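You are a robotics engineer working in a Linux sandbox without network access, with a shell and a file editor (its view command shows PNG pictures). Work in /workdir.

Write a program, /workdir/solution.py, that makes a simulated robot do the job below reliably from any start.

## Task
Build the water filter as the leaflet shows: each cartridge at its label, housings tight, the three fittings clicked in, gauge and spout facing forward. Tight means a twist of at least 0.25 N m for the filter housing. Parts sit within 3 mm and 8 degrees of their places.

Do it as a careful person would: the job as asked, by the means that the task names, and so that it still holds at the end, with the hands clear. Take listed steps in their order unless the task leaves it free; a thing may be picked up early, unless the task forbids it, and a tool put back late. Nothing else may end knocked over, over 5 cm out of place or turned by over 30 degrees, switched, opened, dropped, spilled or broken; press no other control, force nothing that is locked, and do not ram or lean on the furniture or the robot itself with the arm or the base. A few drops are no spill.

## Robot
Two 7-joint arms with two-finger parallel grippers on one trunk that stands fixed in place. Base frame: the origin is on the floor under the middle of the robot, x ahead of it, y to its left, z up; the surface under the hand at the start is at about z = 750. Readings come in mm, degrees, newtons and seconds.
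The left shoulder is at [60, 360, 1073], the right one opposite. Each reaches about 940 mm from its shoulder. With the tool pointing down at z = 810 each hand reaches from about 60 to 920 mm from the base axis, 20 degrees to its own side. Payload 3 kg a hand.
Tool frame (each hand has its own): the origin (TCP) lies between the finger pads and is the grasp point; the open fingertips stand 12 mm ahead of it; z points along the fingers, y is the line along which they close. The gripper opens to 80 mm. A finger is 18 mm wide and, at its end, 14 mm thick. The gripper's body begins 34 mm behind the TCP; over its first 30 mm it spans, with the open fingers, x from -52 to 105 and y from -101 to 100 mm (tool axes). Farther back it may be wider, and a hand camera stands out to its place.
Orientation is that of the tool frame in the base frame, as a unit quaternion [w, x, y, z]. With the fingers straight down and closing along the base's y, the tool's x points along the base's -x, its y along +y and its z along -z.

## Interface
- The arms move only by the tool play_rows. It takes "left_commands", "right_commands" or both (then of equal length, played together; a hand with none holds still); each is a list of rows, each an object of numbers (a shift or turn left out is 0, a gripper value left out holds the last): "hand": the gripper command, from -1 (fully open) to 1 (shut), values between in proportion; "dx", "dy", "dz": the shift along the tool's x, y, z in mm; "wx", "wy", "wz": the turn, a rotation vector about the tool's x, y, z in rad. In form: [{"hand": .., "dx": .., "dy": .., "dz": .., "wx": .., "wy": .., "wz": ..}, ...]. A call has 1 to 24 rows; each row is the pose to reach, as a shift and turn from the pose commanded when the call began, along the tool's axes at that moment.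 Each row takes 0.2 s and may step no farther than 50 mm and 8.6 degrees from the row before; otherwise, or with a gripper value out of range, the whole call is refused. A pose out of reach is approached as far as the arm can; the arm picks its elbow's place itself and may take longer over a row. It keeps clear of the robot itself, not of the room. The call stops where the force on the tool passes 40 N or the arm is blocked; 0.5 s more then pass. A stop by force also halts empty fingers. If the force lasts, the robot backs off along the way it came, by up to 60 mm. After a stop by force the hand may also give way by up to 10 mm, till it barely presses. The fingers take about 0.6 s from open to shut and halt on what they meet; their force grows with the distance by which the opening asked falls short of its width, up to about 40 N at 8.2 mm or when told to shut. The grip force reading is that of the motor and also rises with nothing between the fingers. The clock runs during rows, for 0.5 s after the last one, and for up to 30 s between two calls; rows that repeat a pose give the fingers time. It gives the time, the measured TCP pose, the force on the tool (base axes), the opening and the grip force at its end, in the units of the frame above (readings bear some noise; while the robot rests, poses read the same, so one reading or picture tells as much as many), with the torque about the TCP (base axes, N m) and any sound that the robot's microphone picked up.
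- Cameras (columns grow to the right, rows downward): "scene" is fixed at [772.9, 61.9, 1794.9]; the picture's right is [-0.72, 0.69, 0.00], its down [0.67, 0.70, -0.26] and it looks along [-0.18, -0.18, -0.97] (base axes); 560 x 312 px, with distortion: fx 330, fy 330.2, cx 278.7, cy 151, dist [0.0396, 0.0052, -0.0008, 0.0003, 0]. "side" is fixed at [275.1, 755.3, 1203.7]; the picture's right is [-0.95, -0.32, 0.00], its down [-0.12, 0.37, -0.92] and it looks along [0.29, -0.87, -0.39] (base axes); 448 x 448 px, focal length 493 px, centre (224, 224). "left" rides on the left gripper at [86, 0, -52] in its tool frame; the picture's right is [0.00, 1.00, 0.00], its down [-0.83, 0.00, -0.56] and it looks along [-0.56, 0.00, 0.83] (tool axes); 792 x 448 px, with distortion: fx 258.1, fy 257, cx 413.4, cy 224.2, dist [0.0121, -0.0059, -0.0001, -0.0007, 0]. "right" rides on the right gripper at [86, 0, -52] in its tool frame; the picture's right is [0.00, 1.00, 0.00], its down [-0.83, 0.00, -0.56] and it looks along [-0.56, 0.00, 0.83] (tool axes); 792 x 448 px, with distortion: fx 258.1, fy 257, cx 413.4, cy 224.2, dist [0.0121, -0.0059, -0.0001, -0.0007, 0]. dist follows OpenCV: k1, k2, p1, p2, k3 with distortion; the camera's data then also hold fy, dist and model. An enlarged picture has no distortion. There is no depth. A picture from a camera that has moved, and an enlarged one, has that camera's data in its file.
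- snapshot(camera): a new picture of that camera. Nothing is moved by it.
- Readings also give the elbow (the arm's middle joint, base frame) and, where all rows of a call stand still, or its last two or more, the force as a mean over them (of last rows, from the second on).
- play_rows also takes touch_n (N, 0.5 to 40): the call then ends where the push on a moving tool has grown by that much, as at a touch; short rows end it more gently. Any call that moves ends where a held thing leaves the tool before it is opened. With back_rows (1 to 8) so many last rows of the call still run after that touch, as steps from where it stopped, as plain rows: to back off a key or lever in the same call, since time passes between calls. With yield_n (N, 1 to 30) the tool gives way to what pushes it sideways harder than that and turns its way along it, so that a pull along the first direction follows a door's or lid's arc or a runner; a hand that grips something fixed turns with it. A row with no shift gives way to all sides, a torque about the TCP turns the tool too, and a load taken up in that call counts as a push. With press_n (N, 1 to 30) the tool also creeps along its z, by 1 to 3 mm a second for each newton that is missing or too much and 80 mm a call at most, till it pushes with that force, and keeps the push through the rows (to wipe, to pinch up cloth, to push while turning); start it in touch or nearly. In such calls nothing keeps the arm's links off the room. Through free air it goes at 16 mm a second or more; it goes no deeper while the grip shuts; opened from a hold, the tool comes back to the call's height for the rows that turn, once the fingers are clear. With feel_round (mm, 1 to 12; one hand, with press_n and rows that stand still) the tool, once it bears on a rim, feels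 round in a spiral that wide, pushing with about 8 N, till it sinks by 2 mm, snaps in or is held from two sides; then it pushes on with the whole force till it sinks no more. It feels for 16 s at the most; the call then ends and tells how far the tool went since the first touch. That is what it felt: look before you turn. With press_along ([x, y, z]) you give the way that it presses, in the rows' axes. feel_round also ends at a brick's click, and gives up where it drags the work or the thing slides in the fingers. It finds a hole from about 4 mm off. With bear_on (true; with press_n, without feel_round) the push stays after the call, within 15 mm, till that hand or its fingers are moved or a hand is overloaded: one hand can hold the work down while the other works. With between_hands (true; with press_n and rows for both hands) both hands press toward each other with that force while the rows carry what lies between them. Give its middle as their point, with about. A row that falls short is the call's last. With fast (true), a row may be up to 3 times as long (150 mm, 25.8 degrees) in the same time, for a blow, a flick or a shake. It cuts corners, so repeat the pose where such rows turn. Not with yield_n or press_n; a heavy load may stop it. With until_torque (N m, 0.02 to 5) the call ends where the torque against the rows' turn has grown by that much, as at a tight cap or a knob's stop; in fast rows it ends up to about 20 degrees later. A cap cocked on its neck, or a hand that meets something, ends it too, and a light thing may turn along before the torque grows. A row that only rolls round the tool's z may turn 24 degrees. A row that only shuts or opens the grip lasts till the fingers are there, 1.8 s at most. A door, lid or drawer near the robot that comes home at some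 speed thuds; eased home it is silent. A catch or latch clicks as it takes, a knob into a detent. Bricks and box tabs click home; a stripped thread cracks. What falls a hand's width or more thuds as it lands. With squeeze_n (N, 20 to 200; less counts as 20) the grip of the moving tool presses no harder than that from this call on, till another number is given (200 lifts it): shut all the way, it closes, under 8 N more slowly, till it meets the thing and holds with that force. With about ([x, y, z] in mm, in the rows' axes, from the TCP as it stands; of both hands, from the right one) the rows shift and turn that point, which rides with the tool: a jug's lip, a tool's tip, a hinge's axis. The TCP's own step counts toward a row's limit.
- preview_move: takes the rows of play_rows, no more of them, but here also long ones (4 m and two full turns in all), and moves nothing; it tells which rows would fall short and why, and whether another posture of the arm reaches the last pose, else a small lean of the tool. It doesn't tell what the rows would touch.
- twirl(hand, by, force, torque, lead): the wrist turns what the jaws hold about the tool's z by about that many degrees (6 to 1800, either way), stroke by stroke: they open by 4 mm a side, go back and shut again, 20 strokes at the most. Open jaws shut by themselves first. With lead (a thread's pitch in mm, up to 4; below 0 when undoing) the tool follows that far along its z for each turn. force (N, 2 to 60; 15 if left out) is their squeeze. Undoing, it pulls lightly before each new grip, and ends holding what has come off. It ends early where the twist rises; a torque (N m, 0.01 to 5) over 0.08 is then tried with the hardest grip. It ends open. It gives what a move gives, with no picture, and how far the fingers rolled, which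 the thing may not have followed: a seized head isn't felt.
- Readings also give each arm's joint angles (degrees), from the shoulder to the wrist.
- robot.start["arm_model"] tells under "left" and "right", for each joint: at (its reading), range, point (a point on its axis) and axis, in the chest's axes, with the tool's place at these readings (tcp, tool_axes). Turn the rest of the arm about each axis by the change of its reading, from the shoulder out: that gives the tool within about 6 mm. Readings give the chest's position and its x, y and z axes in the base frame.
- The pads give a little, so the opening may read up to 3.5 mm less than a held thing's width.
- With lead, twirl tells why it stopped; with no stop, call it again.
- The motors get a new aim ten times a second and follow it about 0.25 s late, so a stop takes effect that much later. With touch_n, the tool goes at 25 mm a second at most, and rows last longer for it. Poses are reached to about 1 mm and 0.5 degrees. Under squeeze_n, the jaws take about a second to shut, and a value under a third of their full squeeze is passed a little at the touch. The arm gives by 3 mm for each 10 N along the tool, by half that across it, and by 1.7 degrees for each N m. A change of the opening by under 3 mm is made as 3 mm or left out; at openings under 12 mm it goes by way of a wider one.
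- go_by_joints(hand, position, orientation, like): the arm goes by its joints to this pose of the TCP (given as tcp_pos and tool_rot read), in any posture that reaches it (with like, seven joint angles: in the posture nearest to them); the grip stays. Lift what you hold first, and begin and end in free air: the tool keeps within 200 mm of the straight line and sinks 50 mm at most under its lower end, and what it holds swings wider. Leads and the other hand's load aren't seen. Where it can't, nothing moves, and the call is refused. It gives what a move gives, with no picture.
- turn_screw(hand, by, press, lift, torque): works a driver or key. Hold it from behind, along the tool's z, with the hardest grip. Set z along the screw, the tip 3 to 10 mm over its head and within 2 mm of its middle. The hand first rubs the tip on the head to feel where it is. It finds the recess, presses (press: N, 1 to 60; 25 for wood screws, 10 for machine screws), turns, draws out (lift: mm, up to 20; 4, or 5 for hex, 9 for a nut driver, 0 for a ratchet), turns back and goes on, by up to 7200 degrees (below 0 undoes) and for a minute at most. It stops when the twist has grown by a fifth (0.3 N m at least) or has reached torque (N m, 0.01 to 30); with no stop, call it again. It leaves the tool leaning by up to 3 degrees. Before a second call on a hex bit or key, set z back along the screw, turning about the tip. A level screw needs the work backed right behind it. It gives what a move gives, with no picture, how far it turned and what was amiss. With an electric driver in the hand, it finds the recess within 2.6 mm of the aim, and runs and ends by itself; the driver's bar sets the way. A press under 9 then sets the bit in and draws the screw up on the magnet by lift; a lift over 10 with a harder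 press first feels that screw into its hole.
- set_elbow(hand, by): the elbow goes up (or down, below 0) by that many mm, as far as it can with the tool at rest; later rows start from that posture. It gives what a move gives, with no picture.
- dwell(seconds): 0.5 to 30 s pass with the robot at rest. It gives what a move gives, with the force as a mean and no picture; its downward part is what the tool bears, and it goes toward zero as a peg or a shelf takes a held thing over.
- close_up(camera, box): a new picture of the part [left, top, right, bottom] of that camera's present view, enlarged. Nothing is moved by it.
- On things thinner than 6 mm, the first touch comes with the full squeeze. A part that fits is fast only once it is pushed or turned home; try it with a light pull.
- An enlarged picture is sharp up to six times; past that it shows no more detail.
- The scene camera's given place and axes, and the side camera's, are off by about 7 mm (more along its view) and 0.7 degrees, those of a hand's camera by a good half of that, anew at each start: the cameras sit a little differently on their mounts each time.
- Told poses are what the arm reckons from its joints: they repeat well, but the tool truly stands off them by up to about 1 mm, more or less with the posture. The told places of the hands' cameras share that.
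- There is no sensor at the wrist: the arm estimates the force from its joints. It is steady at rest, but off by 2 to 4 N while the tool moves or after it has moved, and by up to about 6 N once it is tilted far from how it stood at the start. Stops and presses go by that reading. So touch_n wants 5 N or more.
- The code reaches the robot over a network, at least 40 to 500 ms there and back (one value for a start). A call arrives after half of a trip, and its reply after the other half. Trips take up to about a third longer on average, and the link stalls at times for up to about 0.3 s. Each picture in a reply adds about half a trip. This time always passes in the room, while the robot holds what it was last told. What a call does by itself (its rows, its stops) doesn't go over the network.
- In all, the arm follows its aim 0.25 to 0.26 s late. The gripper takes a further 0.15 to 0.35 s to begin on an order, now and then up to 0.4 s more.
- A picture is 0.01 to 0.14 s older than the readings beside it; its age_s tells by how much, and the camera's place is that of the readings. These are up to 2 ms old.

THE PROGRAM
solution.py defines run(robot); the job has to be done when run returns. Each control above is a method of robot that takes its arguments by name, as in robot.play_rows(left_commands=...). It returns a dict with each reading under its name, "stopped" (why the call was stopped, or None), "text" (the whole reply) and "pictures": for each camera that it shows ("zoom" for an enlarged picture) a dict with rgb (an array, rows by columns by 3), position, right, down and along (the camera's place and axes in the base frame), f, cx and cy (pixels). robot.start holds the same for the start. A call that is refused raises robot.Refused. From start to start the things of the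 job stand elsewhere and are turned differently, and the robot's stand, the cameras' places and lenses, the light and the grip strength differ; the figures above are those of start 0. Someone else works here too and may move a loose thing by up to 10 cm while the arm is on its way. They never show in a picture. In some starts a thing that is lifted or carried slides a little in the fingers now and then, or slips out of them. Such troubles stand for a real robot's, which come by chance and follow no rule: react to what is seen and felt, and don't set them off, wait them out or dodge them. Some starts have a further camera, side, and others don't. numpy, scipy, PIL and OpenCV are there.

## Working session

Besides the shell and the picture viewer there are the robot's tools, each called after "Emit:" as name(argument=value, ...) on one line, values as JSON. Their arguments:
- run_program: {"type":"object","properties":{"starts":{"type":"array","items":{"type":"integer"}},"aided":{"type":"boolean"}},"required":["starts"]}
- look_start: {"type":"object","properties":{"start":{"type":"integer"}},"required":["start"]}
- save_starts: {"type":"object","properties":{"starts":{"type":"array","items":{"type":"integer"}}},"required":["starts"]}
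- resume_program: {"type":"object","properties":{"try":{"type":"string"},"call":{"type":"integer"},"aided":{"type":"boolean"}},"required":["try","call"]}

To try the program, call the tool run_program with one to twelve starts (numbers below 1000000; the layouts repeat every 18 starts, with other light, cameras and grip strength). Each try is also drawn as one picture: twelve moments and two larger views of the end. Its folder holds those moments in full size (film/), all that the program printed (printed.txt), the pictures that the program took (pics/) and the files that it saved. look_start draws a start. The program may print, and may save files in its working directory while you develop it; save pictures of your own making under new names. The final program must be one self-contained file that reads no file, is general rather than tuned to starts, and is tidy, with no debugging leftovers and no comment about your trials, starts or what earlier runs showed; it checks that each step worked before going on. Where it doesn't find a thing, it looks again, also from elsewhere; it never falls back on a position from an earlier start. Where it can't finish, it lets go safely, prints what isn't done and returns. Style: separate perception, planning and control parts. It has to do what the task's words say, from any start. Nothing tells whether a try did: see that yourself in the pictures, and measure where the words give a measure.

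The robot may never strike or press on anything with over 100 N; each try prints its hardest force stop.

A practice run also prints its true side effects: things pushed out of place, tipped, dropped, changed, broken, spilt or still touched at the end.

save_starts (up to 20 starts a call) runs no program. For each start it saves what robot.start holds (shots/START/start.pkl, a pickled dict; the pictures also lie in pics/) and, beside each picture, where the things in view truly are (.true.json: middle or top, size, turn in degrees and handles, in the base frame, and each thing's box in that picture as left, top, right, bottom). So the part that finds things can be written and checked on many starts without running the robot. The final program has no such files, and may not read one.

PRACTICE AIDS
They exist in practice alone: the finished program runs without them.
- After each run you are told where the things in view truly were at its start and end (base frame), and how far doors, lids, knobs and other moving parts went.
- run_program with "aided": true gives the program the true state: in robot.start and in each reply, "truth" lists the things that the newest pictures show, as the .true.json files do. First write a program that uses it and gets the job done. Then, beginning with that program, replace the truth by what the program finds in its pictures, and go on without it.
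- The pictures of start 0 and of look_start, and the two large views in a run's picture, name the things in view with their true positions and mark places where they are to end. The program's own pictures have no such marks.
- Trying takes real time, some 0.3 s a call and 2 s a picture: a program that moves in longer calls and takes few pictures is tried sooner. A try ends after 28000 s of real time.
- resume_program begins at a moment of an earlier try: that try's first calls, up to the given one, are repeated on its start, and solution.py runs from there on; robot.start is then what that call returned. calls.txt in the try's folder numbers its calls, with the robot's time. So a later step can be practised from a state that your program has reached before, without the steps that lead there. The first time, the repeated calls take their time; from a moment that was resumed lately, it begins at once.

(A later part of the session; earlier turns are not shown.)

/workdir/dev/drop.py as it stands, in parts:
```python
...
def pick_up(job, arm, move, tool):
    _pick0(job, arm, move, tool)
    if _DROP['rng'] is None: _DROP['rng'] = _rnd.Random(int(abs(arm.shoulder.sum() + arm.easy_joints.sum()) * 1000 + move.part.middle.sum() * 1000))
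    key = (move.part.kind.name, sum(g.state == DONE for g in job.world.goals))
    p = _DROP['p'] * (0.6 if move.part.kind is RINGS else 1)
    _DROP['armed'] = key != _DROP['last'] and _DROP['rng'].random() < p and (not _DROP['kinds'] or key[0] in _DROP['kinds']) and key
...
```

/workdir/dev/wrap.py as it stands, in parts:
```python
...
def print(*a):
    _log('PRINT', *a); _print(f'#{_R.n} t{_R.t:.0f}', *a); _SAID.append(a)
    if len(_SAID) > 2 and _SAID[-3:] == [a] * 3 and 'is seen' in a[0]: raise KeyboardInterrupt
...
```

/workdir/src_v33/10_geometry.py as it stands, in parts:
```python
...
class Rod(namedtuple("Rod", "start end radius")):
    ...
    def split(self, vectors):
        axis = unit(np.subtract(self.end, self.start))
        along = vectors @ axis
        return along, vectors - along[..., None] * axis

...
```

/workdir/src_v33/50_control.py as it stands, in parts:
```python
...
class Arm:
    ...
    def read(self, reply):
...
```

Emit:
run_program(starts=[100,101,104,105,106,107,108,109,110,111,112,113], aided=false)

```text
start 100: the program ran to its end; ended at 1018 s after 623 calls; force stops 0; side effects: none; picture: runs/034_start100/film.png
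truly, at the start (base frame, mm): sealing ring middle [595.0, 50.0, 765.0], turned -90.0 degrees; sediment cartridge middle [872.0, 114.0, 791.0], turned -90.0 degrees; end cap middle [759.0, 264.0, 761.0], turned 24.0 degrees; sealing ring middle [595.0, -35.0, 765.0], turned -90.0 degrees; carbon cartridge middle [720.0, 198.0, 793.0], turned -2.0 degrees; end cap middle [639.0, 246.0, 761.0], turned 13.0 degrees; sealing ring middle [595.0, -120.0, 765.0], turned -90.0 degrees; mineral cartridge middle [826.0, 263.0, 793.0], turned 172.0 degrees; end cap middle [536.0, 183.0, 761.0], turned -1.0 degrees; filter housing middle [800.0, -250.0, 802.0], turned -90.0 degrees; filter housing middle [800.0, -335.0, 802.0], turned -90.0 degrees; filter housing middle [713.0, -308.0, 783.0], turned -133.0 degrees; hose connector middle [544.0, -10.0, 763.0], turned -49.0 degrees; pressure gauge middle [559.0, 257.0, 763.0], turned -141.0 degrees; spout middle [592.0, -270.0, 815.0], turned -90.0 degrees; old toothbrush middle [780.0, -510.0, 758.0], turned -86.0 degrees
truly, at the end (base frame, mm): sealing ring middle [759.0, 49.0, 783.0], turned -77.0 degrees; sediment cartridge middle [758.0, 50.0, 833.0], turned -131.0 degrees; end cap middle [757.0, -36.0, 868.0], turned -16.0 degrees; sealing ring middle [758.0, -35.0, 783.0], turned -121.0 degrees; carbon cartridge middle [757.0, -35.0, 833.0], turned -2.0 degrees; end cap middle [757.0, 49.0, 868.0], turned -27.0 degrees; sealing ring middle [757.0, -121.0, 783.0], turned -93.0 degrees; mineral cartridge middle [756.0, -121.0, 833.0], turned -148.0 degrees; end cap middle [756.0, -121.0, 868.0], turned -4.0 degrees; filter housing middle [758.0, 49.0, 833.0], turned -98.0 degrees; filter housing middle [757.0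, -36.0, 833.0], turned -49.0 degrees; filter housing middle [757.0, -121.0, 833.0], turned -70.0 degrees; hose connector middle [724.0, 105.0, 805.0], turned 118.0 degrees; pressure gauge middle [778.0, 104.0, 813.0], turned -90.0 degrees; spout middle [696.0, -175.0, 842.0], turned -91.0 degrees
truly, parts that move: red hot water paddle turns from 0 (shut) to 20 (open) degrees: -0 at the start, -0 to -0 on the way, -0 at the end
Setback: a part slipped out of the fingers.
The water filter is built.

start 101: the program ran to its end; ended at 952 s after 571 calls; force stops 0; side effects: none; picture: runs/034_start101/film.png
truly, at the start (base frame, mm): sealing ring middle [495.0, 100.0, 765.0], turned -90.0 degrees; sediment cartridge middle [776.0, 194.0, 791.0], turned 78.0 degrees; end cap middle [625.0, 310.0, 761.0], turned -90.0 degrees; sealing ring middle [495.0, 15.0, 765.0], turned -90.0 degrees; carbon cartridge middle [630.0, 230.0, 793.0], turned -90.0 degrees; end cap middle [547.0, 299.0, 761.0], turned 132.0 degrees; sealing ring middle [495.0, -70.0, 765.0], turned -90.0 degrees; mineral cartridge middle [710.0, 310.0, 793.0], turned -90.0 degrees; end cap middle [545.0, 230.0, 761.0], turned -90.0 degrees; filter housing middle [700.0, -200.0, 802.0], turned -90.0 degrees; filter housing middle [727.0, -319.0, 782.0], turned -1.0 degrees; filter housing middle [559.0, -277.0, 783.0], turned -91.0 degrees; hose connector middle [541.0, 170.0, 763.0], turned 101.0 degrees; pressure gauge middle [465.0, 270.0, 787.0], turned -90.0 degrees; spout middle [492.0, -220.0, 815.0], turned -90.0 degrees; filter kit board middle [590.0, 15.0, 759.0], turned -90.0 degrees
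truly, at the end (base frame, mm): sealing ring middle [658.0, -71.0, 783.0], turned -68.0 degrees; sediment cartridge middle [659.0, 99.0, 833.0], turned 48.0 degrees; end cap middle [658.0, -70.0, 868.0], turned -130.0 degrees; sealing ring middle [659.0, 99.0, 783.0], turned -72.0 degrees; carbon cartridge middle [658.0, 14.0, 833.0], turned -120.0 degrees; end cap middle [659.0, 99.0, 868.0], turned 112.0 degrees; sealing ring middle [658.0, 15.0, 783.0], turned -94.0 degrees; mineral cartridge middle [658.0, -70.0, 833.0], turned -130.0 degrees; end cap middle [659.0, 14.0, 868.0], turned -80.0 degrees; filter housing middle [659.0, 99.0, 833.0], turned -27.0 degrees; filter housing middle [658.0, -71.0, 833.0], turned -67.0 degrees; filter housing middle [658.0, 14.0, 833.0], turned -78.0 degrees; hose connector middle [625.0, 155.0, 805.0], turned 122.0 degrees; pressure gauge middle [679.0, 154.0, 813.0], turned -91.0 degrees; spout middle [598.0, -127.0, 842.0], turned -86.0 degrees; spray bottle trigger middle [680.0, -608.0, 975.0], turned to -0.0 degrees (shut 0.0, open 20.0)
truly, parts that move: spray bottle trigger turns from 0 (shut) to 20 (open) degrees: -0 at the start, -0 to -0 on the way, -0 at the end; red hot water paddle turns from 0 (shut) to 20 (open) degrees: -0 at the start, -0 to -0 on the way, -0 at the end
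The water filter is built.

start 104: the program ran to its end; ended at 986 s after 586 calls; force stops 0; side effects: none; picture: runs/034_start104/film.png
truly, at the start (base frame, mm): sealing ring middle [495.0, 100.0, 765.0], turned -90.0 degrees; sediment cartridge middle [877.0, 142.0, 788.0], turned -54.0 degrees; end cap middle [625.0, 310.0, 761.0], turned -90.0 degrees; sealing ring middle [495.0, 15.0, 765.0], turned -90.0 degrees; carbon cartridge middle [630.0, 230.0, 793.0], turned -90.0 degrees; end cap middle [545.0, 315.0, 761.0], turned -90.0 degrees; sealing ring middle [495.0, -70.0, 765.0], turned -90.0 degrees; mineral cartridge middle [710.0, 310.0, 793.0], turned -90.0 degrees; end cap middle [545.0, 230.0, 761.0], turned -90.0 degrees; filter housing middle [700.0, -200.0, 802.0], turned -90.0 degrees; filter housing middle [731.0, -281.0, 783.0], turned -118.0 degrees; filter housing middle [620.0, -242.0, 802.0], turned -90.0 degrees; hose connector middle [503.0, 157.0, 763.0], turned 51.0 degrees; pressure gauge middle [472.0, 301.0, 763.0], turned 54.0 degrees; spout middle [492.0, -220.0, 815.0], turned -90.0 degrees; filter base middle [642.0, 15.0, 783.0], turned -90.0 degrees
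truly, at the end (base frame, mm): sealing ring middle [657.0, -72.0, 783.0], turned -34.0 degrees; sediment cartridge middle [657.0, 99.0, 833.0], turned -113.0 degrees; end cap middle [657.0, -71.0, 868.0], turned -120.0 degrees; sealing ring middle [658.0, 100.0, 783.0], turned -77.0 degrees; carbon cartridge middle [657.0, 14.0, 833.0], turned -120.0 degrees; end cap middle [657.0, 99.0, 868.0], turned -119.0 degrees; sealing ring middle [657.0, 15.0, 783.0], turned -97.0 degrees; mineral cartridge middle [657.0, -71.0, 833.0], turned -130.0 degrees; end cap middle [657.0, 14.0, 868.0], turned -100.0 degrees; filter housing middle [658.0, 99.0, 833.0], turned -28.0 degrees; filter housing middle [657.0, -71.0, 833.0], turned -51.0 degrees; filter housing middle [657.0, 14.0, 833.0], turned -72.0 degrees; hose connector middle [624.0, 154.0, 805.0], turned 111.0 degrees; pressure gauge middle [678.0, 154.0, 813.0], turned -91.0 degrees; spout middle [596.0, -125.0, 842.0], turned -92.0 degrees; spray bottle trigger middle [680.0, -608.0, 975.0], turned to -0.0 degrees (shut 0.0, open 20.0)
truly, parts that move: spray bottle trigger turns from 0 (shut) to 20 (open) degrees: -0 at the start, -0 to -0 on the way, -0 at the end; red hot water paddle turns from 0 (shut) to 20 (open) degrees: -0 at the start, -0 to -0 on the way, -0 at the end; blue cold water paddle turns from 0 (shut) to 20 (open) degrees: -0 at the start, -0 to -0 on the way, -0 at the end
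The water filter is built.

start 105: the program ran to its end; ended at 1185 s after 617 calls; force stops 0; side effects: none; picture: runs/034_start105/film.png
truly, at the start (base frame, mm): sealing ring middle [495.0, 50.0, 765.0], turned -90.0 degrees; sediment cartridge middle [779.0, 230.0, 790.0], turned -123.0 degrees; end cap middle [625.0, 260.0, 761.0], turned -90.0 degrees; sealing ring middle [495.0, -35.0, 765.0], turned -90.0 degrees; carbon cartridge middle [630.0, 180.0, 793.0], turned -90.0 degrees; end cap middle [545.0, 265.0, 761.0], turned -90.0 degrees; sealing ring middle [495.0, -120.0, 765.0], turned -90.0 degrees; mineral cartridge middle [692.0, 264.0, 793.0], turned -72.0 degrees; end cap middle [474.0, 188.0, 761.0], turned -2.0 degrees; filter housing middle [723.0, -266.0, 783.0], turned -163.0 degrees; filter housing middle [699.0, -366.0, 783.0], turned 180.0 degrees; filter housing middle [620.0, -292.0, 802.0], turned -90.0 degrees; hose connector middle [443.0, -158.0, 763.0], turned 30.0 degrees; pressure gauge middle [465.0, 264.0, 763.0], turned 16.0 degrees; spout middle [492.0, -270.0, 815.0], turned -90.0 degrees; filter kit board middle [590.0, -35.0, 759.0], turned -90.0 degrees
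truly, at the end (base frame, mm): sealing ring middle [658.0, 49.0, 783.0], turned -80.0 degrees; sediment cartridge middle [657.0, 48.0, 833.0], turned -152.0 degrees; end cap middle [656.0, -122.0, 868.0], turned -120.0 degrees; sealing ring middle [658.0, -36.0, 783.0], turned -99.0 degrees; carbon cartridge middle [657.0, -36.0, 833.0], turned -110.0 degrees; end cap middle [657.0, -37.0, 868.0], turned -130.0 degrees; sealing ring middle [657.0, -121.0, 783.0], turned -95.0 degrees; mineral cartridge middle [656.0, -121.0, 833.0], turned -102.0 degrees; end cap middle [657.0, 48.0, 868.0], turned 38.0 degrees; filter housing middle [657.0, -121.0, 833.0], turned -59.0 degrees; filter housing middle [657.0, -36.0, 833.0], turned -83.0 degrees; filter housing middle [657.0, 49.0, 833.0], turned -70.0 degrees; hose connector middle [623.0, 104.0, 805.0], turned 111.0 degrees; pressure gauge middle [677.0, 104.0, 813.0], turned -90.0 degrees; spout middle [597.0, -176.0, 842.0], turned -90.0 degrees; spray bottle trigger middle [680.0, -658.0, 975.0], turned to -0.0 degrees (shut 0.0, open 20.0)
truly, parts that move: red hot water paddle turns from 0 (shut) to 20 (open) degrees: -0 at the start, -0 to -0 on the way, -0 at the end; spray bottle trigger turns from 0 (shut) to 20 (open) degrees: -0 at the start, -0 to -0 on the way, -0 at the end
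Setback: the fingers met something beside the housing.
The water filter is built.

start 106: the program ran to its end; ended at 1249 s after 667 calls; force stops 0; side effects: none; picture: runs/034_start106/film.png
truly, at the start (base frame, mm): sealing ring middle [495.0, 200.0, 765.0], turned -90.0 degrees; sediment cartridge middle [754.0, 239.0, 793.0], turned -148.0 degrees; end cap middle [647.0, 420.0, 761.0], turned -64.0 degrees; sealing ring middle [495.0, 115.0, 765.0], turned -90.0 degrees; carbon cartridge middle [630.0, 330.0, 793.0], turned -90.0 degrees; end cap middle [529.0, 406.0, 761.0], turned -42.0 degrees; sealing ring middle [495.0, 30.0, 765.0], turned -90.0 degrees; mineral cartridge middle [710.0, 410.0, 793.0], turned -90.0 degrees; end cap middle [530.0, 299.0, 761.0], turned 150.0 degrees; filter housing middle [700.0, -100.0, 802.0], turned -90.0 degrees; filter housing middle [727.0, -219.0, 782.0], turned -89.0 degrees; filter housing middle [620.0, -142.0, 802.0], turned -90.0 degrees; hose connector middle [438.0, 282.0, 763.0], turned 85.0 degrees; pressure gauge middle [456.0, 423.0, 763.0], turned 160.0 degrees; spout middle [492.0, -120.0, 815.0], turned -90.0 degrees; leaflet middle [870.0, -125.0, 883.0], turned -90.0 degrees
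truly, at the end (base frame, mm): sealing ring middle [657.0, 28.0, 783.0], turned -101.0 degrees; sediment cartridge middle [656.0, 199.0, 833.0], turned -177.0 degrees; end cap middle [656.0, 29.0, 868.0], turned -31.0 degrees; sealing ring middle [657.0, 114.0, 783.0], turned -79.0 degrees; carbon cartridge middle [656.0, 114.0, 833.0], turned -129.0 degrees; end cap middle [655.0, 199.0, 868.0], turned -87.0 degrees; sealing ring middle [656.0, 199.0, 783.0], turned -66.0 degrees; mineral cartridge middle [656.0, 29.0, 833.0], turned -120.0 degrees; end cap middle [656.0, 114.0, 868.0], turned 118.0 degrees; filter housing middle [656.0, 114.0, 833.0], turned -99.0 degrees; filter housing middle [656.0, 29.0, 833.0], turned -32.0 degrees; filter housing middle [656.0, 199.0, 833.0], turned -157.0 degrees; hose connector middle [622.0, 254.0, 805.0], turned 133.0 degrees; pressure gauge middle [676.0, 254.0, 813.0], turned -89.0 degrees; spout middle [596.0, -26.0, 842.0], turned -90.0 degrees; spray bottle trigger middle [680.0, -508.0, 975.0], turned to -0.0 degrees (shut 0.0, open 20.0)
truly, parts that move: spray bottle trigger turns from 0 (shut) to 20 (open) degrees: -0 at the start, -0 to -0 on the way, -0 at the end; red hot water paddle turns from 0 (shut) to 20 (open) degrees: -0 at the start, -0 to -0 on the way, -0 at the end; blue cold water paddle turns from 0 (shut) to 20 (open) degrees: -0 at the start, -0 to -0 on the way, -0 at the end
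Setback: a part slipped out of the fingers.
Setback: a part slipped out of the fingers.
Setback: the fingers did not close on the cap.
The water filter is built.

start 107: the program ran to its end; ended at 1013 s after 527 calls; force stops 0; side effects: none; picture: runs/034_start107/film.png
truly, at the start (base frame, mm): sealing ring middle [495.0, 150.0, 765.0], turned -90.0 degrees; sediment cartridge middle [854.0, 179.0, 788.0], turned 159.0 degrees; end cap middle [625.0, 343.0, 761.0], turned -118.0 degrees; sealing ring middle [495.0, 65.0, 765.0], turned -90.0 degrees; carbon cartridge middle [630.0, 280.0, 793.0], turned -90.0 degrees; end cap middle [545.0, 365.0, 761.0], turned -90.0 degrees; sealing ring middle [495.0, -20.0, 765.0], turned -90.0 degrees; mineral cartridge middle [710.0, 360.0, 793.0], turned -90.0 degrees; end cap middle [545.0, 280.0, 761.0], turned -90.0 degrees; filter housing middle [700.0, -150.0, 802.0], turned -90.0 degrees; filter housing middle [700.0, -235.0, 802.0], turned -90.0 degrees; filter housing middle [620.0, -192.0, 802.0], turned -90.0 degrees; hose connector middle [494.0, 371.0, 763.0], turned 62.0 degrees; pressure gauge middle [447.0, 305.0, 763.0], turned 1.0 degrees; spout middle [492.0, -170.0, 815.0], turned -90.0 degrees; leaflet middle [870.0, -175.0, 883.0], turned -90.0 degrees
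truly, at the end (base frame, mm): sealing ring middle [658.0, -21.0, 783.0], turned -99.0 degrees; sediment cartridge middle [659.0, 149.0, 833.0], turned 99.0 degrees; end cap middle [658.0, -21.0, 868.0], turned -157.0 degrees; sealing ring middle [658.0, 150.0, 783.0], turned -77.0 degrees; carbon cartridge middle [658.0, 65.0, 833.0], turned -120.0 degrees; end cap middle [659.0, 148.0, 868.0], turned -140.0 degrees; sealing ring middle [659.0, 64.0, 783.0], turned -78.0 degrees; mineral cartridge middle [658.0, -20.0, 833.0], turned -121.0 degrees; end cap middle [659.0, 64.0, 868.0], turned -90.0 degrees; filter housing middle [658.0, 64.0, 833.0], turned -100.0 degrees; filter housing middle [659.0, 149.0, 833.0], turned -158.0 degrees; filter housing middle [658.0, -21.0, 833.0], turned -69.0 degrees; hose connector middle [625.0, 204.0, 805.0], turned 99.0 degrees; pressure gauge middle [679.0, 204.0, 813.0], turned -90.0 degrees; spout middle [598.0, -75.0, 842.0], turned -90.0 degrees; spray bottle trigger middle [680.0, -558.0, 975.0], turned to -0.0 degrees (shut 0.0, open 20.0)
truly, parts that move: spray bottle trigger turns from 0 (shut) to 20 (open) degrees: -0 at the start, -0 to -0 on the way, -0 at the end; red hot water paddle turns from 0 (shut) to 20 (open) degrees: -0 at the start, -0 to -0 on the way, -0 at the end; blue cold water paddle turns from 0 (shut) to 20 (open) degrees: -0 at the start, -0 to -0 on the way, -0 at the end
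The water filter is built.

start 108: the program ran to its end; ended at 1474 s after 797 calls; force stops 0; side effects: none; picture: runs/034_start108/film.png
truly, at the start (base frame, mm): sealing ring middle [495.0, 50.0, 765.0], turned -90.0 degrees; sediment cartridge middle [777.0, 129.0, 791.0], turned -172.0 degrees; end cap middle [625.0, 260.0, 761.0], turned -90.0 degrees; sealing ring middle [495.0, -35.0, 765.0], turned -90.0 degrees; carbon cartridge middle [630.0, 180.0, 793.0], turned -90.0 degrees; end cap middle [545.0, 265.0, 761.0], turned -90.0 degrees; sealing ring middle [495.0, -120.0, 765.0], turned -90.0 degrees; mineral cartridge middle [710.0, 260.0, 793.0], turned -90.0 degrees; end cap middle [545.0, 180.0, 761.0], turned -90.0 degrees; filter housing middle [713.0, -259.0, 783.0], turned -133.0 degrees; filter housing middle [710.0, -372.0, 782.0], turned -90.0 degrees; filter housing middle [570.0, -325.0, 783.0], turned 81.0 degrees; hose connector middle [462.0, 178.0, 763.0], turned -89.0 degrees; pressure gauge middle [480.0, 251.0, 763.0], turned 67.0 degrees; spout middle [492.0, -270.0, 815.0], turned -90.0 degrees; filter base middle [641.0, -35.0, 783.0], turned -90.0 degrees
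truly, at the end (base frame, mm): sealing ring middle [657.0, 50.0, 783.0], turned -79.0 degrees; sediment cartridge middle [656.0, 49.0, 833.0], turned 166.0 degrees; end cap middle [655.0, -120.0, 868.0], turned -121.0 degrees; sealing ring middle [657.0, -35.0, 783.0], turned -101.0 degrees; carbon cartridge middle [656.0, -36.0, 833.0], turned -111.0 degrees; end cap middle [656.0, 49.0, 868.0], turned -140.0 degrees; sealing ring middle [657.0, -120.0, 783.0], turned -106.0 degrees; mineral cartridge middle [655.0, -120.0, 833.0], turned -120.0 degrees; end cap middle [655.0, -36.0, 868.0], turned -90.0 degrees; filter housing middle [656.0, -120.0, 833.0], turned -71.0 degrees; filter housing middle [656.0, -35.0, 833.0], turned -68.0 degrees; filter housing middle [656.0, 50.0, 833.0], turned -72.0 degrees; hose connector middle [623.0, 105.0, 805.0], turned 98.0 degrees; pressure gauge middle [677.0, 105.0, 813.0], turned -90.0 degrees; spout middle [596.0, -175.0, 842.0], turned -90.0 degrees; spray bottle trigger middle [681.0, -657.0, 975.0], turned to -0.0 degrees (shut 0.0, open 20.0)
truly, parts that move: red hot water paddle turns from 0 (shut) to 20 (open) degrees: -0 at the start, -0 to -0 on the way, -0 at the end; spray bottle trigger turns from 0 (shut) to 20 (open) degrees: -0 at the start, -0 to -0 on the way, -0 at the end
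Setback: the ring is not seated.
Setback: a part slipped out of the fingers.
Setback: a part slipped out of the fingers.
Setback: a part slipped out of the fingers.
Setback: the fingers did not close on the carbon.
The water filter is built.

start 109: the program ran to its end; ended at 1032 s after 572 calls; force stops 0; side effects: none; picture: runs/034_start109/film.png
truly, at the start (base frame, mm): sealing ring middle [495.0, 0.0, 765.0], turned -90.0 degrees; sediment cartridge middle [840.0, 94.0, 788.0], turned -134.0 degrees; end cap middle [640.0, 207.0, 761.0], turned 28.0 degrees; sealing ring middle [495.0, -85.0, 765.0], turned -90.0 degrees; carbon cartridge middle [630.0, 130.0, 793.0], turned -90.0 degrees; end cap middle [530.0, 201.0, 761.0], turned 41.0 degrees; sealing ring middle [495.0, -170.0, 765.0], turned -90.0 degrees; mineral cartridge middle [726.0, 221.0, 793.0], turned 45.0 degrees; end cap middle [545.0, 130.0, 761.0], turned -90.0 degrees; filter housing middle [700.0, -300.0, 802.0], turned -90.0 degrees; filter housing middle [700.0, -385.0, 802.0], turned -90.0 degrees; filter housing middle [620.0, -342.0, 802.0], turned -90.0 degrees; hose connector middle [442.0, 109.0, 763.0], turned -84.0 degrees; pressure gauge middle [455.0, 192.0, 763.0], turned -96.0 degrees; spout middle [493.0, -320.0, 815.0], turned -90.0 degrees; filter kit board middle [590.0, -85.0, 759.0], turned -90.0 degrees
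truly, at the end (base frame, mm): sealing ring middle [658.0, 1.0, 783.0], turned -101.0 degrees; sediment cartridge middle [657.0, 0.0, 833.0], turned -155.0 degrees; end cap middle [657.0, -84.0, 868.0], turned -11.0 degrees; sealing ring middle [658.0, -85.0, 783.0], turned -93.0 degrees; carbon cartridge middle [658.0, -84.0, 833.0], turned -110.0 degrees; end cap middle [657.0, 0.0, 868.0], turned 11.0 degrees; sealing ring middle [658.0, -170.0, 783.0], turned -98.0 degrees; mineral cartridge middle [657.0, -169.0, 833.0], turned 55.0 degrees; end cap middle [657.0, -169.0, 868.0], turned -130.0 degrees; filter housing middle [658.0, 0.0, 833.0], turned -100.0 degrees; filter housing middle [657.0, -170.0, 833.0], turned -50.0 degrees; filter housing middle [658.0, -85.0, 833.0], turned -59.0 degrees; hose connector middle [624.0, 55.0, 805.0], turned 86.0 degrees; pressure gauge middle [678.0, 55.0, 813.0], turned -90.0 degrees; spout middle [597.0, -224.0, 842.0], turned -91.0 degrees; spray bottle trigger middle [681.0, -707.0, 975.0], turned to -0.0 degrees (shut 0.0, open 20.0)
truly, parts that move: red hot water paddle turns from 0 (shut) to 20 (open) degrees: -0 at the start, -0 to -0 on the way, -0 at the end; spray bottle trigger turns from 0 (shut) to 20 (open) degrees: -0 at the start, -0 to -0 on the way, -0 at the end; blue cold water paddle turns from 0 (shut) to 20 (open) degrees: -0 at the start, -0 to -0 on the way, -0 at the end
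The water filter is built.

start 110: the program ran to its end; ended at 1156 s after 637 calls; force stops 0; side effects: none; picture: runs/034_start110/film.png
truly, at the start (base frame, mm): sealing ring middle [595.0, 50.0, 765.0], turned -90.0 degrees; sediment cartridge middle [871.0, 126.0, 791.0], turned 124.0 degrees; end cap middle [725.0, 260.0, 761.0], turned -90.0 degrees; sealing ring middle [595.0, -35.0, 765.0], turned -90.0 degrees; carbon cartridge middle [730.0, 180.0, 793.0], turned -90.0 degrees; end cap middle [645.0, 265.0, 761.0], turned -90.0 degrees; sealing ring middle [595.0, -120.0, 765.0], turned -90.0 degrees; mineral cartridge middle [810.0, 260.0, 793.0], turned -90.0 degrees; end cap middle [645.0, 180.0, 761.0], turned -90.0 degrees; filter housing middle [800.0, -250.0, 802.0], turned -90.0 degrees; filter housing middle [794.0, -356.0, 783.0], turned -169.0 degrees; filter housing middle [681.0, -310.0, 783.0], turned -145.0 degrees; hose connector middle [554.0, 262.0, 763.0], turned -34.0 degrees; pressure gauge middle [565.0, 220.0, 787.0], turned -90.0 degrees; spout middle [592.0, -270.0, 815.0], turned -90.0 degrees; filter kit board middle [690.0, -35.0, 759.0], turned -90.0 degrees
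truly, at the end (base frame, mm): sealing ring middle [760.0, 48.0, 783.0], turned -87.0 degrees; sediment cartridge middle [760.0, 47.0, 833.0], turned 83.0 degrees; end cap middle [759.0, -38.0, 868.0], turned -169.0 degrees; sealing ring middle [760.0, -37.0, 783.0], turned -76.0 degrees; carbon cartridge middle [759.0, -38.0, 833.0], turned -140.0 degrees; end cap middle [760.0, 47.0, 868.0], turned -130.0 degrees; sealing ring middle [759.0, -122.0, 783.0], turned -99.0 degrees; mineral cartridge middle [759.0, -123.0, 833.0], turned -61.0 degrees; end cap middle [758.0, -123.0, 868.0], turned -69.0 degrees; filter housing middle [760.0, 48.0, 833.0], turned -17.0 degrees; filter housing middle [759.0, -122.0, 833.0], turned -84.0 degrees; filter housing middle [759.0, -37.0, 833.0], turned -71.0 degrees; hose connector middle [726.0, 103.0, 805.0], turned 98.0 degrees; pressure gauge middle [780.0, 103.0, 813.0], turned -90.0 degrees; spout middle [698.0, -177.0, 842.0], turned -91.0 degrees
truly, parts that move: red hot water paddle turns from 0 (shut) to 20 (open) degrees: -0 at the start, -0 to -0 on the way, -0 at the end
The water filter is built.

start 111: the program ran to its end; ended at 1052 s after 579 calls; force stops 0; side effects: none; picture: runs/034_start111/film.png
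truly, at the start (base frame, mm): sealing ring middle [495.0, 150.0, 765.0], turned -90.0 degrees; sediment cartridge middle [750.0, 221.0, 793.0], turned 136.0 degrees; end cap middle [632.0, 370.0, 761.0], turned 87.0 degrees; sealing ring middle [495.0, 65.0, 765.0], turned -90.0 degrees; carbon cartridge middle [630.0, 280.0, 793.0], turned -90.0 degrees; end cap middle [560.0, 354.0, 761.0], turned -30.0 degrees; sealing ring middle [495.0, -20.0, 765.0], turned -90.0 degrees; mineral cartridge middle [710.0, 360.0, 793.0], turned -90.0 degrees; end cap middle [544.0, 220.0, 761.0], turned -170.0 degrees; filter housing middle [700.0, -150.0, 802.0], turned -90.0 degrees; filter housing middle [730.0, -232.0, 783.0], turned -87.0 degrees; filter housing middle [584.0, -190.0, 783.0], turned 21.0 degrees; hose connector middle [568.0, 292.0, 763.0], turned 11.0 degrees; pressure gauge middle [465.0, 320.0, 787.0], turned -90.0 degrees; spout middle [492.0, -170.0, 815.0], turned -90.0 degrees; spray bottle trigger middle [680.0, -558.0, 975.0], turned to -0.0 degrees (shut 0.0, open 20.0)
truly, at the end (base frame, mm): sealing ring middle [659.0, -20.0, 783.0], turned -89.0 degrees; sediment cartridge middle [660.0, 149.0, 833.0], turned 106.0 degrees; end cap middle [659.0, -20.0, 868.0], turned 47.0 degrees; sealing ring middle [659.0, 149.0, 783.0], turned -80.0 degrees; carbon cartridge middle [659.0, 65.0, 833.0], turned -120.0 degrees; end cap middle [659.0, 149.0, 868.0], turned -140.0 degrees; sealing ring middle [659.0, 64.0, 783.0], turned -81.0 degrees; mineral cartridge middle [659.0, -20.0, 833.0], turned -120.0 degrees; end cap middle [659.0, 64.0, 868.0], turned 141.0 degrees; filter housing middle [659.0, 150.0, 833.0], turned -97.0 degrees;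 filter housing middle [659.0, -20.0, 833.0], turned -65.0 degrees; filter housing middle [659.0, 65.0, 833.0], turned -79.0 degrees; hose connector middle [625.0, 204.0, 805.0], turned 99.0 degrees; pressure gauge middle [679.0, 205.0, 813.0], turned -90.0 degrees; spout middle [599.0, -75.0, 842.0], turned -90.0 degrees; spray bottle trigger middle [680.0, -558.0, 975.0], turned to -0.0 degrees (shut 0.0, open 20.0)
truly, parts that move: spray bottle trigger turns from 0 (shut) to 20 (open) degrees: -0 at the start, -0 to -0 on the way, -0 at the end; red hot water paddle turns from 0 (shut) to 20 (open) degrees: -0 at the start, -0 to -0 on the way, -0 at the end
The water filter is built.

start 112: the program ran to its end; ended at 791 s after 297 calls; force stops 0; side effects: none; picture: runs/034_start112/film.png
truly, at the start (base frame, mm): sealing ring middle [645.0, 100.0, 765.0], turned -90.0 degrees; sediment cartridge middle [922.0, 216.0, 791.0], turned 156.0 degrees; end cap middle [775.0, 310.0, 761.0], turned -90.0 degrees; sealing ring middle [645.0, 15.0, 765.0], turned -90.0 degrees; carbon cartridge middle [780.0, 230.0, 793.0], turned -90.0 degrees; end cap middle [695.0, 315.0, 761.0], turned -90.0 degrees; sealing ring middle [645.0, -70.0, 765.0], turned -90.0 degrees; mineral cartridge middle [860.0, 310.0, 793.0], turned -90.0 degrees; end cap middle [695.0, 230.0, 761.0], turned -90.0 degrees; filter housing middle [850.0, -200.0, 802.0], turned -90.0 degrees; filter housing middle [854.0, -271.0, 783.0], turned -27.0 degrees; filter housing middle [770.0, -242.0, 802.0], turned -90.0 degrees; hose connector middle [613.0, 217.0, 763.0], turned 82.0 degrees; pressure gauge middle [633.0, 322.0, 763.0], turned 78.0 degrees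; spout middle [642.0, -220.0, 815.0], turned -90.0 degrees; filter kit board middle [740.0, 15.0, 759.0], turned -90.0 degrees
truly, at the end (base frame, mm): sealing ring middle [808.0, 15.0, 783.0], turned -39.0 degrees; sediment cartridge middle [807.0, 99.0, 833.0], turned 86.0 degrees; end cap middle [775.0, 310.0, 761.0], turned -90.0 degrees; sealing ring middle [807.0, 100.0, 783.0], turned -70.0 degrees; carbon cartridge middle [807.0, 15.0, 833.0], turned -100.0 degrees; end cap middle [695.0, 315.0, 761.0], turned -90.0 degrees; sealing ring middle [808.0, -70.0, 783.0], turned -88.0 degrees; mineral cartridge middle [1041.0, 35.0, 770.0], turned -2.0 degrees; end cap middle [695.0, 230.0, 761.0], turned -90.0 degrees; filter housing middle [850.0, -200.0, 802.0], turned -90.0 degrees; filter housing middle [854.0, -271.0, 783.0], turned -27.0 degrees; filter housing middle [770.0, -242.0, 802.0], turned -90.0 degrees; hose connector middle [613.0, 217.0, 763.0], turned 82.0 degrees; pressure gauge middle [634.0, 322.0, 763.0], turned 78.0 degrees; spout middle [643.0, -220.0, 815.0], turned -90.0 degrees
truly, parts that move: red hot water paddle turns from 0 (shut) to 20 (open) degrees: -0 at the start, -0 to -0 on the way, -0 at the end
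Setback: a part slipped out of the fingers.
Setback: no mineral is seen where a hand can take it.
Setback: no mineral is seen where a hand can take it.
Setback: no mineral is seen where a hand can take it.
Setback: no mineral is seen where a hand can take it.
Setback: no mineral is seen where a hand can take it.
Setback: no mineral is seen where a hand can take it.
Setback: no mineral is seen where a hand can take it.
Setback: no mineral is seen where a hand can take it.
Setback: no mineral is seen where a hand can take it.
Not done: mineral, cap, cap, cap, housing, housing, housing, gauge, connector, spout.

start 113: the program ran to its end; ended at 1126 s after 655 calls; force stops 0; side effects: none; picture: runs/034_start113/film.png
truly, at the start (base frame, mm): sealing ring middle [595.0, 50.0, 765.0], turned -90.0 degrees; sediment cartridge middle [840.0, 144.0, 793.0], turned 147.0 degrees; end cap middle [725.0, 260.0, 761.0], turned -90.0 degrees; sealing ring middle [595.0, -35.0, 765.0], turned -90.0 degrees; carbon cartridge middle [730.0, 180.0, 793.0], turned -90.0 degrees; end cap middle [645.0, 265.0, 761.0], turned -90.0 degrees; sealing ring middle [595.0, -120.0, 765.0], turned -90.0 degrees; mineral cartridge middle [810.0, 260.0, 793.0], turned -90.0 degrees; end cap middle [609.0, 134.0, 761.0], turned -140.0 degrees; filter housing middle [817.0, -258.0, 783.0], turned -65.0 degrees; filter housing middle [800.0, -335.0, 802.0], turned -90.0 degrees; filter housing middle [702.0, -316.0, 783.0], turned 41.0 degrees; hose connector middle [597.0, 203.0, 763.0], turned -80.0 degrees; pressure gauge middle [558.0, 256.0, 763.0], turned -102.0 degrees; spout middle [593.0, -270.0, 815.0], turned -90.0 degrees; filter kit board middle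 [690.0, -35.0, 759.0], turned -90.0 degrees
truly, at the end (base frame, mm): sealing ring middle [758.0, 51.0, 783.0], turned -97.0 degrees; sediment cartridge middle [757.0, 50.0, 833.0], turned 124.0 degrees; end cap middle [756.0, -35.0, 868.0], turned -169.0 degrees; sealing ring middle [757.0, -34.0, 783.0], turned -119.0 degrees; carbon cartridge middle [757.0, -35.0, 833.0], turned -141.0 degrees; end cap middle [757.0, 50.0, 868.0], turned -159.0 degrees; sealing ring middle [756.0, -120.0, 783.0], turned -93.0 degrees; mineral cartridge middle [756.0, -120.0, 833.0], turned -50.0 degrees; end cap middle [756.0, -120.0, 868.0], turned -110.0 degrees; filter housing middle [756.0, -120.0, 833.0], turned -90.0 degrees; filter housing middle [757.0, 50.0, 833.0], turned -51.0 degrees; filter housing middle [757.0, -35.0, 833.0], turned -75.0 degrees; hose connector middle [724.0, 105.0, 805.0], turned 121.0 degrees; pressure gauge middle [778.0, 105.0, 813.0], turned -90.0 degrees; spout middle [695.0, -175.0, 842.0], turned -90.0 degrees
truly, parts that move: red hot water paddle turns from 0 (shut) to 20 (open) degrees: -0 at the start, -0 to -0 on the way, -0 at the end
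Setback: the sediment is not where it was.
The water filter is built.
```

View /workdir/runs/034_start112/film.png

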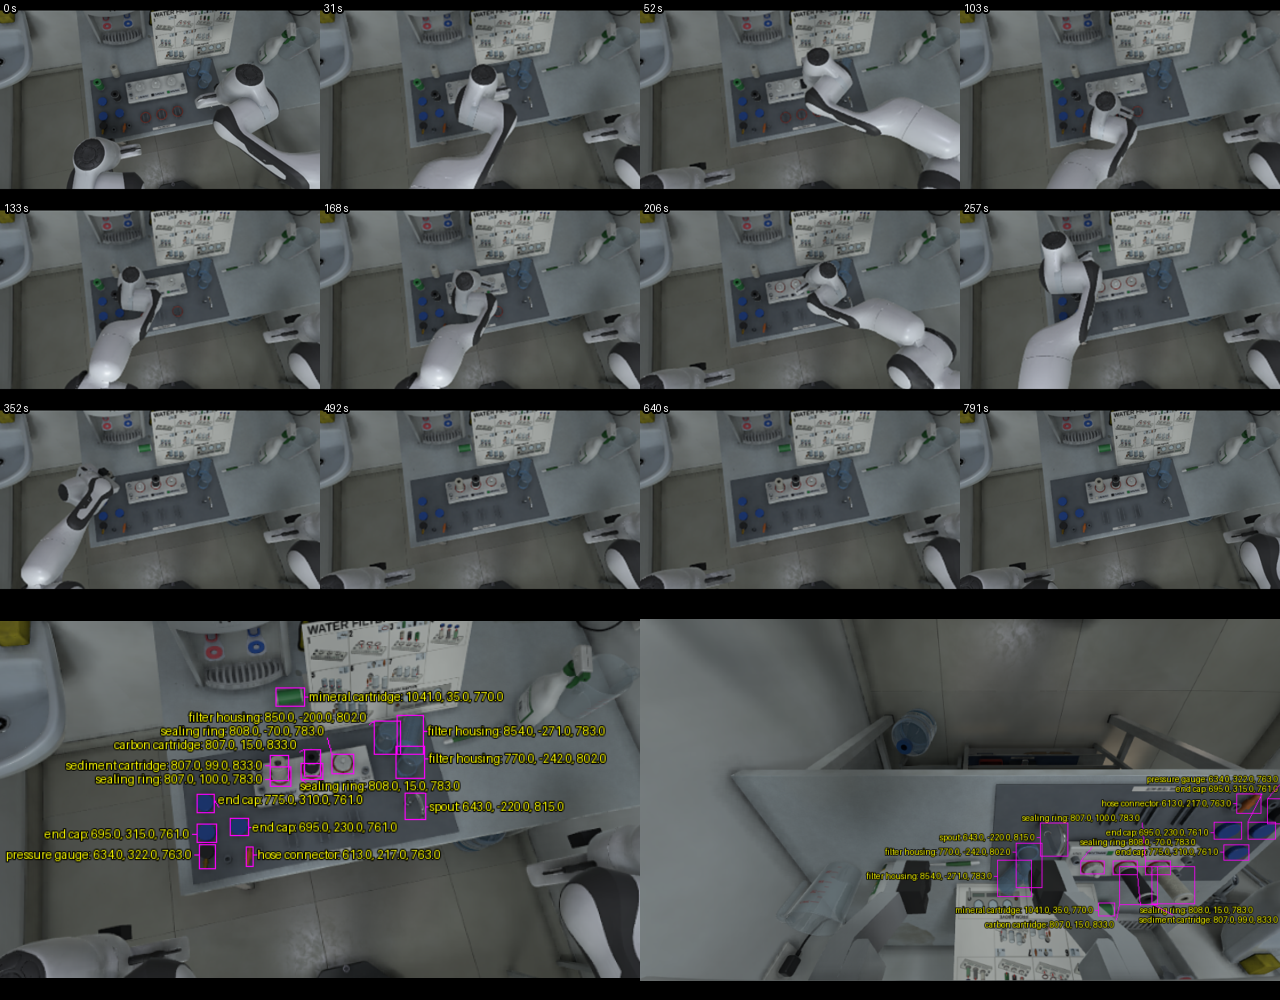

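```bash
cd /workdir; ls runs/034_start112 runs/034_start112/film; ls runs/034_start112/pics | wc -l; ls runs/034_start112/pics | sed -n 1,400p | grep png | tr '\n' ' '; sed -n 150,200p runs/034_start112/calls.txt | tr '\n' ';'
```

```text
runs/034_start112:
calls.txt
film
film.png
pics
printed.txt
solution.py

runs/034_start112/film:
00_0s.png
01_31s.png
02_52s.png
03_103s.png
04_133s.png
05_168s.png
06_206s.png
07_257s.png
08_352s.png
09_492s.png
10_640s.png
11_791s.png
202
000_left.png 000_right.png 000_scene.png 000_side.png 001_left.png 002_right.png 006_zoom.png 009_zoom.png 011_zoom.png 014_zoom.png 016_zoom.png 019_left.png 021_left.png 024_left.png 028_zoom.png 030_zoom.png 033_zoom.png 035_zoom.png 038_zoom.png 040_right.png 042_right.png 051_zoom.png 053_zoom.png 062_zoom.png 063_zoom.png 074_zoom.png 075_zoom.png 081_zoom.png 083_zoom.png 093_zoom.png 094_zoom.png 104_zoom.png 105_zoom.png 112_zoom.png 114_zoom.png 122_zoom.png 123_zoom.png 136_zoom.png 137_zoom.png 144_zoom.png 146_zoom.png 157_left.png 159_left.png 162_left.png 165_right.png 167_right.png 174_zoom.png 176_zoom.png 183_zoom.png 184_zoom.png 190_zoom.png 191_zoom.png 196_zoom.png 198_zoom.png 205_zoom.png 213_zoom.png 215_zoom.png 222_zoom.png 223_zoom.png 229_zoom.png 230_zoom.png 235_left.png 237_left.png 239_left.png 242_right.png 244_right.png 248_left.png 250_left.png 252_left.png 255_right.png 257_right.png 261_left.png 263_left.png 265_left.png 268_right.png 270_right.png 274_left.png 276_left.png 278_left.png 281_right.png 283_right.png 287_left.png 289_left.png 291_left.png 294_right.png 296_right.png 300_left.png 302_left.png 304_left.png 307_right.png 309_right.png 313_left.png 315_left.png 317_left.png 320_right.png 322_right.png 326_left.png 328_left.png 330_left.png 333_right.png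 335_right.png 150 306.4 s play_rows;151 311.2 s play_rows;152 313.0 s play_rows;153 314.7 s play_rows;154 317.9 s play_rows;155 318.1 s close_up;156 318.4 s close_up;157 319.5 s play_rows;158 322.8 s play_rows;159 324.1 s play_rows;160 325.4 s play_rows;161 327.0 s play_rows;162 327.2 s close_up;163 327.6 s close_up;164 333.5 s preview_move;165 333.7 s preview_move;166 336.1 s play_rows;167 336.3 s close_up;168 338.4 s play_rows;169 338.6 s close_up;170 339.9 s play_rows;171 345.4 s play_rows;172 347.3 s play_rows;173 349.0 s play_rows;174 352.4 s play_rows;175 352.6 s close_up;176 353.8 s play_rows;177 356.1 s play_rows;178 357.5 s play_rows;179 358.8 s play_rows;180 359.5 s preview_move;181 359.8 s preview_move;182 363.1 s play_rows;183 363.3 s close_up;184 364.8 s play_rows;185 365.0 s close_up;186 366.3 s play_rows;187 371.0 s play_rows;188 372.4 s play_rows;189 373.9 s play_rows;190 376.6 s play_rows;191 376.9 s close_up;192 377.2 s close_up;193 378.5 s play_rows;194 381.4 s play_rows;195 382.8 s play_rows;196 384.1 s play_rows;197 385.8 s play_rows;198 385.9 s close_up;199 386.4 s close_up;200 388.0 s play_rows;
```

```bash
cd /workdir && cat > dev/a.py <<'E'
import glob,re
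for f in sorted(glob.glob('runs/*/log.txt')):
    L=open(f).read().split('\n')
    for i,l in enumerate(L):
        if 'PRINT' in l and ('slipped' in l or 'no longer' in l):
            pk=next((L[j] for j in range(i,-1,-1) if 'pick_up(' in L[j]),'')
            m=re.search(r'Move\((\w+)(\[[^]]*\]).*slant(\d+).*drop\[(\S+ \S+ \S+)',pk)
            call=next(L[j] for j in range(i,-1,-1) if ' -> ' in L[j])
            pos=re.search(r'-> (\[[^]]*\])',call)[1]
            kind=m[1] if m else '?'
            nxt=next((j for j in range(i,len(L)) if 'take_stock' in L[j]),None)
            found=[]
            if nxt:
                for j in range(nxt,min(nxt+90,len(L))):
                    if 'STATE' in L[j]: break
                    s=L[j].strip()
                    if s.startswith(kind+'['): found.append(s[len(kind):][:62])
            print(f[5:18],kind,m and m[2],'slant',m and m[3],'to',m and m[4],'AT',pos,'\n      ',found[:3])
E
python dev/a.py; cat dev/drop.py
```

```text
022_start48/l housing [708.6, -213.7, 782.8] slant 90 to 715.9 -208.2 784.5 AT [719.2, -222.0, 856.4] 
       ['[776.4, -280.3, 780.2] z[0.64, 0.77, -0.01] yaw-163 s0.66 cpu6']
023_start46/l gauge [570.5, 138.0, 786.9] slant 15 to 778.3 102.5 832.8 AT [571.6, 139.6, 892.0] 
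       []
023_start49/l housing [620.1, -191.0, 802.6] slant 0 to 655.5 64.2 872.5 AT [642.3, -71.2, 978.7] 
       ['[559.7, -193.0, 782.2] z[0.02, -1.0, -0.04] yaw88 s0.72', '[720.8, -318.5, 773.9] z[0.99, -0.13, -0.04] yaw167 s0.70', '[725.8, 16.2, 780.0] z[0.96, 0.28, -0.07] yaw-164 s0.28 cpu7']
023_start51/l sediment [778.6, 230.8, 790.6] slant 0 to 655.9 50.6 856.0 AT [724.8, 124.2, 891.3] 
       ['[739.9, 163.5, 792.5] z[0.03, -0.0, 1.0] yaw0 s0.62 cpu2']
023_start53/l carbon [629.6, 279.2, 793.1] slant 0 to 656.6 64.0 855.9 AT [628.9, 280.2, 891.1] 
       ['[630.6, 283.3, 793.6] z[-0.02, -0.01, 1.0] yaw-0 s0.84 cpu2']
023_start53/l sediment [853.2, 178.6, 788.2] slant 15 to 656.5 149.3 855.9 AT [718.3, 142.4, 899.4] 
       []
024_start64/l housing [796.0, -311.5, 802.6] slant 0 to 757.5 -37.0 872.4 AT [796.7, -311.5, 909.7] 
       ['[794.8, -316.9, 802.5] z[0.0, 0.0, 1.0] yaw0 s0.66', '[712.2, -310.1, 782.5] z[-0.69, -0.72, -0.01] yaw46 s0.51', '[814.0, 5.3, 782.5] z[0.37, -0.93, -0.01] yaw112 s0.28 cpu8']
026_start55/l ring [655.5, -79.4, 792.7] slant 0 to 656.5 -83.8 804.9 AT [655.8, -78.1, 847.7] 
       ['[494.2, -169.7, 765.0] z[0.0, 0.0, 1.0] yaw2 s0.72', '[656.2, -85.4, 783.0] z[0.0, 0.0, 1.0] yaw-2 s0.53']
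028_start66/l carbon [743.3, 293.9, 793.5] slant 0 to 757.5 64.3 856.5 AT [752.1, 216.6, 892.0] 
       ['[748.6, 272.0, 793.2] z[0.0, 0.0, 1.0] yaw-0 s0.90', '[554.4, 396.7, 775.0] z[1.0, -0.0, 0.0] yaw-0 s0.35']
028_start66/l connector [640.5, 266.7, 763.4] slant 45 to 717.0 208.4 813.1 AT [651.9, 264.8, 807.6] 
       ['[643.8, 268.2, 763.2] z[-0.01, 1.0, -0.03] yaw-90 s0.70 cpu3']
028_start66/l spout [591.5, -168.7, 814.6] slant 0 to 720.1 -74.8 882.7 AT [623.1, -162.4, 885.2] 
       ['[595.1, -147.7, 760.0] z[-0.78, 0.62, 0.1] yaw51 s0.47', '[852.3, -203.8, 780.1] z[0.16, -0.97, -0.15] yaw17 s0.46', '[809.7, 391.8, 761.5] z[1.0, -0.02, -0.02] yaw89 s0.38']
028_start69/l carbon [629.6, 180.4, 793.1] slant 0 to 656.1 -34.6 856.2 AT [646.3, 101.5, 890.2] 
       ['[637.0, 146.5, 793.2] z[0.0, 0.0, 1.0] yaw-1 s0.70']
029_start0/lo connector [462.4, 179.1, 763.4] slant 90 to 455.5 -222.5 771.2 AT [476.7, 151.9, 804.5] 
       ['[469.4, 250.7, 763.2] z[0.87, -0.5, -0.03] yaw150 s0.32 cpu2']
030_start66/l spout [591.5, -168.6, 814.6] slant 0 to 720.2 -74.8 881.8 AT [628.5, -158.7, 885.6] 
       ['[593.0, -179.6, 770.9] z[-0.72, -0.66, -0.23] yaw-47 s0.44', '[851.1, -220.7, 774.6] z[-0.04, -1.0, 0.05] yaw-4 s0.35 cpu62']
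031_start7/lo connector [494.1, 153.8, 763.2] slant 45 to 618.0 149.0 813.9 AT [528.5, 158.0, 822.6] 
       ['[521.4, 165.9, 763.2] z[-0.96, 0.28, -0.03] yaw-16 s0.73 cpu3']
032_start66/l spout [592.4, -168.4, 814.9] slant 0 to 720.0 -74.8 881.9 AT [623.6, -162.0, 887.0] 
       ['[568.8, -190.3, 765.7] z[-0.78, -0.62, -0.08] yaw-51 s0.68', '[726.9, 194.8, 779.6] z[-0.99, -0.04, 0.13] yaw92 s0.43', '[862.6, -52.1, 779.9] z[0.09, 0.98, -0.16] yaw-17 s0.42']
033_start90/l housing [591.3, -337.7, 802.3] slant 0 to 657.0 51.3 872.7 AT [612.4, -225.9, 934.0] 
       ['[599.4, -273.8, 802.5] z[0.0, 0.0, 1.0] yaw0 s0.62', '[715.8, -261.1, 782.5] z[-0.67, -0.74, -0.01] yaw48 s0.50', '[713.6, -377.9, 778.4] z[-0.12, 0.99, 0.04] yaw99 s0.47 cpu6']
033_start92/l housing [679.8, -311.7, 783.0] slant 90 to 666.1 -315.0 784.7 AT [666.3, -314.6, 863.8] 
       ['[796.0, -355.9, 782.5] z[-0.98, -0.19, -0.01] yaw11 s0.58', '[667.3, -321.0, 782.5] z[-0.01, -1.0, -0.01] yaw89 s0.57 cpu6']
033_start99/l ring [543.7, 14.9, 765.5] slant 0 to 718.9 38.0 807.9 AT [631.7, 31.3, 824.8] 
       ['[574.8, 13.6, 761.9] z[0.1, -0.02, 0.99] yaw-1 s0.74', '[544.6, -69.1, 765.0] z[0.0, 0.0, 1.0] yaw-4 s0.65']
033_start99/l ring [577.2, 12.9, 762.9] slant 0 to 707.7 -69.9 805.8 AT [578.3, 12.7, 784.8] 
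       ['[576.3, 13.6, 762.3] z[0.16, -0.01, 0.99] yaw3 s0.64']

# ---- DEV: drop parts on purpose, to practise the recovery ----
import random as _rnd
_DROP = dict(p=0.55, kinds=None, armed=False, last=None, rng=None)
_pick0, _fly0 = Job.pick_up, Arm.fly
def pick_up(job, arm, move, tool):
    _pick0(job, arm, move, tool)
    if _DROP['rng'] is None: _DROP['rng'] = _rnd.Random(int(abs(arm.shoulder.sum() + arm.easy_joints.sum()) * 1000 + move.part.middle.sum() * 1000))
    key = (move.part.kind.name, sum(g.state == DONE for g in job.world.goals))
    p = _DROP['p'] * (0.6 if move.part.kind is RINGS else 1)
    _DROP['armed'] = key != _DROP['last'] and _DROP['rng'].random() < p and (not _DROP['kinds'] or key[0] in _DROP['kinds']) and key
def _fly(arm, *legs):
    if not (_DROP['armed'] and arm.shut): return _fly0(arm, *legs)
    _DROP['last'], _DROP['armed'] = _DROP['armed'], False
    poses = [pose for leg in legs for pose in [*leg, leg[-1], leg[-1]]]
    k = _DROP['rng'].randrange(0, len(poses) - 1)
    head = max(k - 12, 0)
    if head: arm.follow(poses[:head])
    rows = arm.rows(poses[max(head - 1, 0):k + 3] + [poses[min(k + 2, len(poses) - 1)]] * 2)
    rows[k - max(head - 1, 0)]['hand'] = float(np.clip(1 - 2 * (arm.width + 9) / 80, -1, 1))
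    arm.command(rows)
    raise Setback(f"DROP {_DROP['last'][0]} row {k}/{len(poses)} at {np.round(place(arm.pose)).tolist()}")
Job.pick_up, Arm.fly = pick_up, _fly
```

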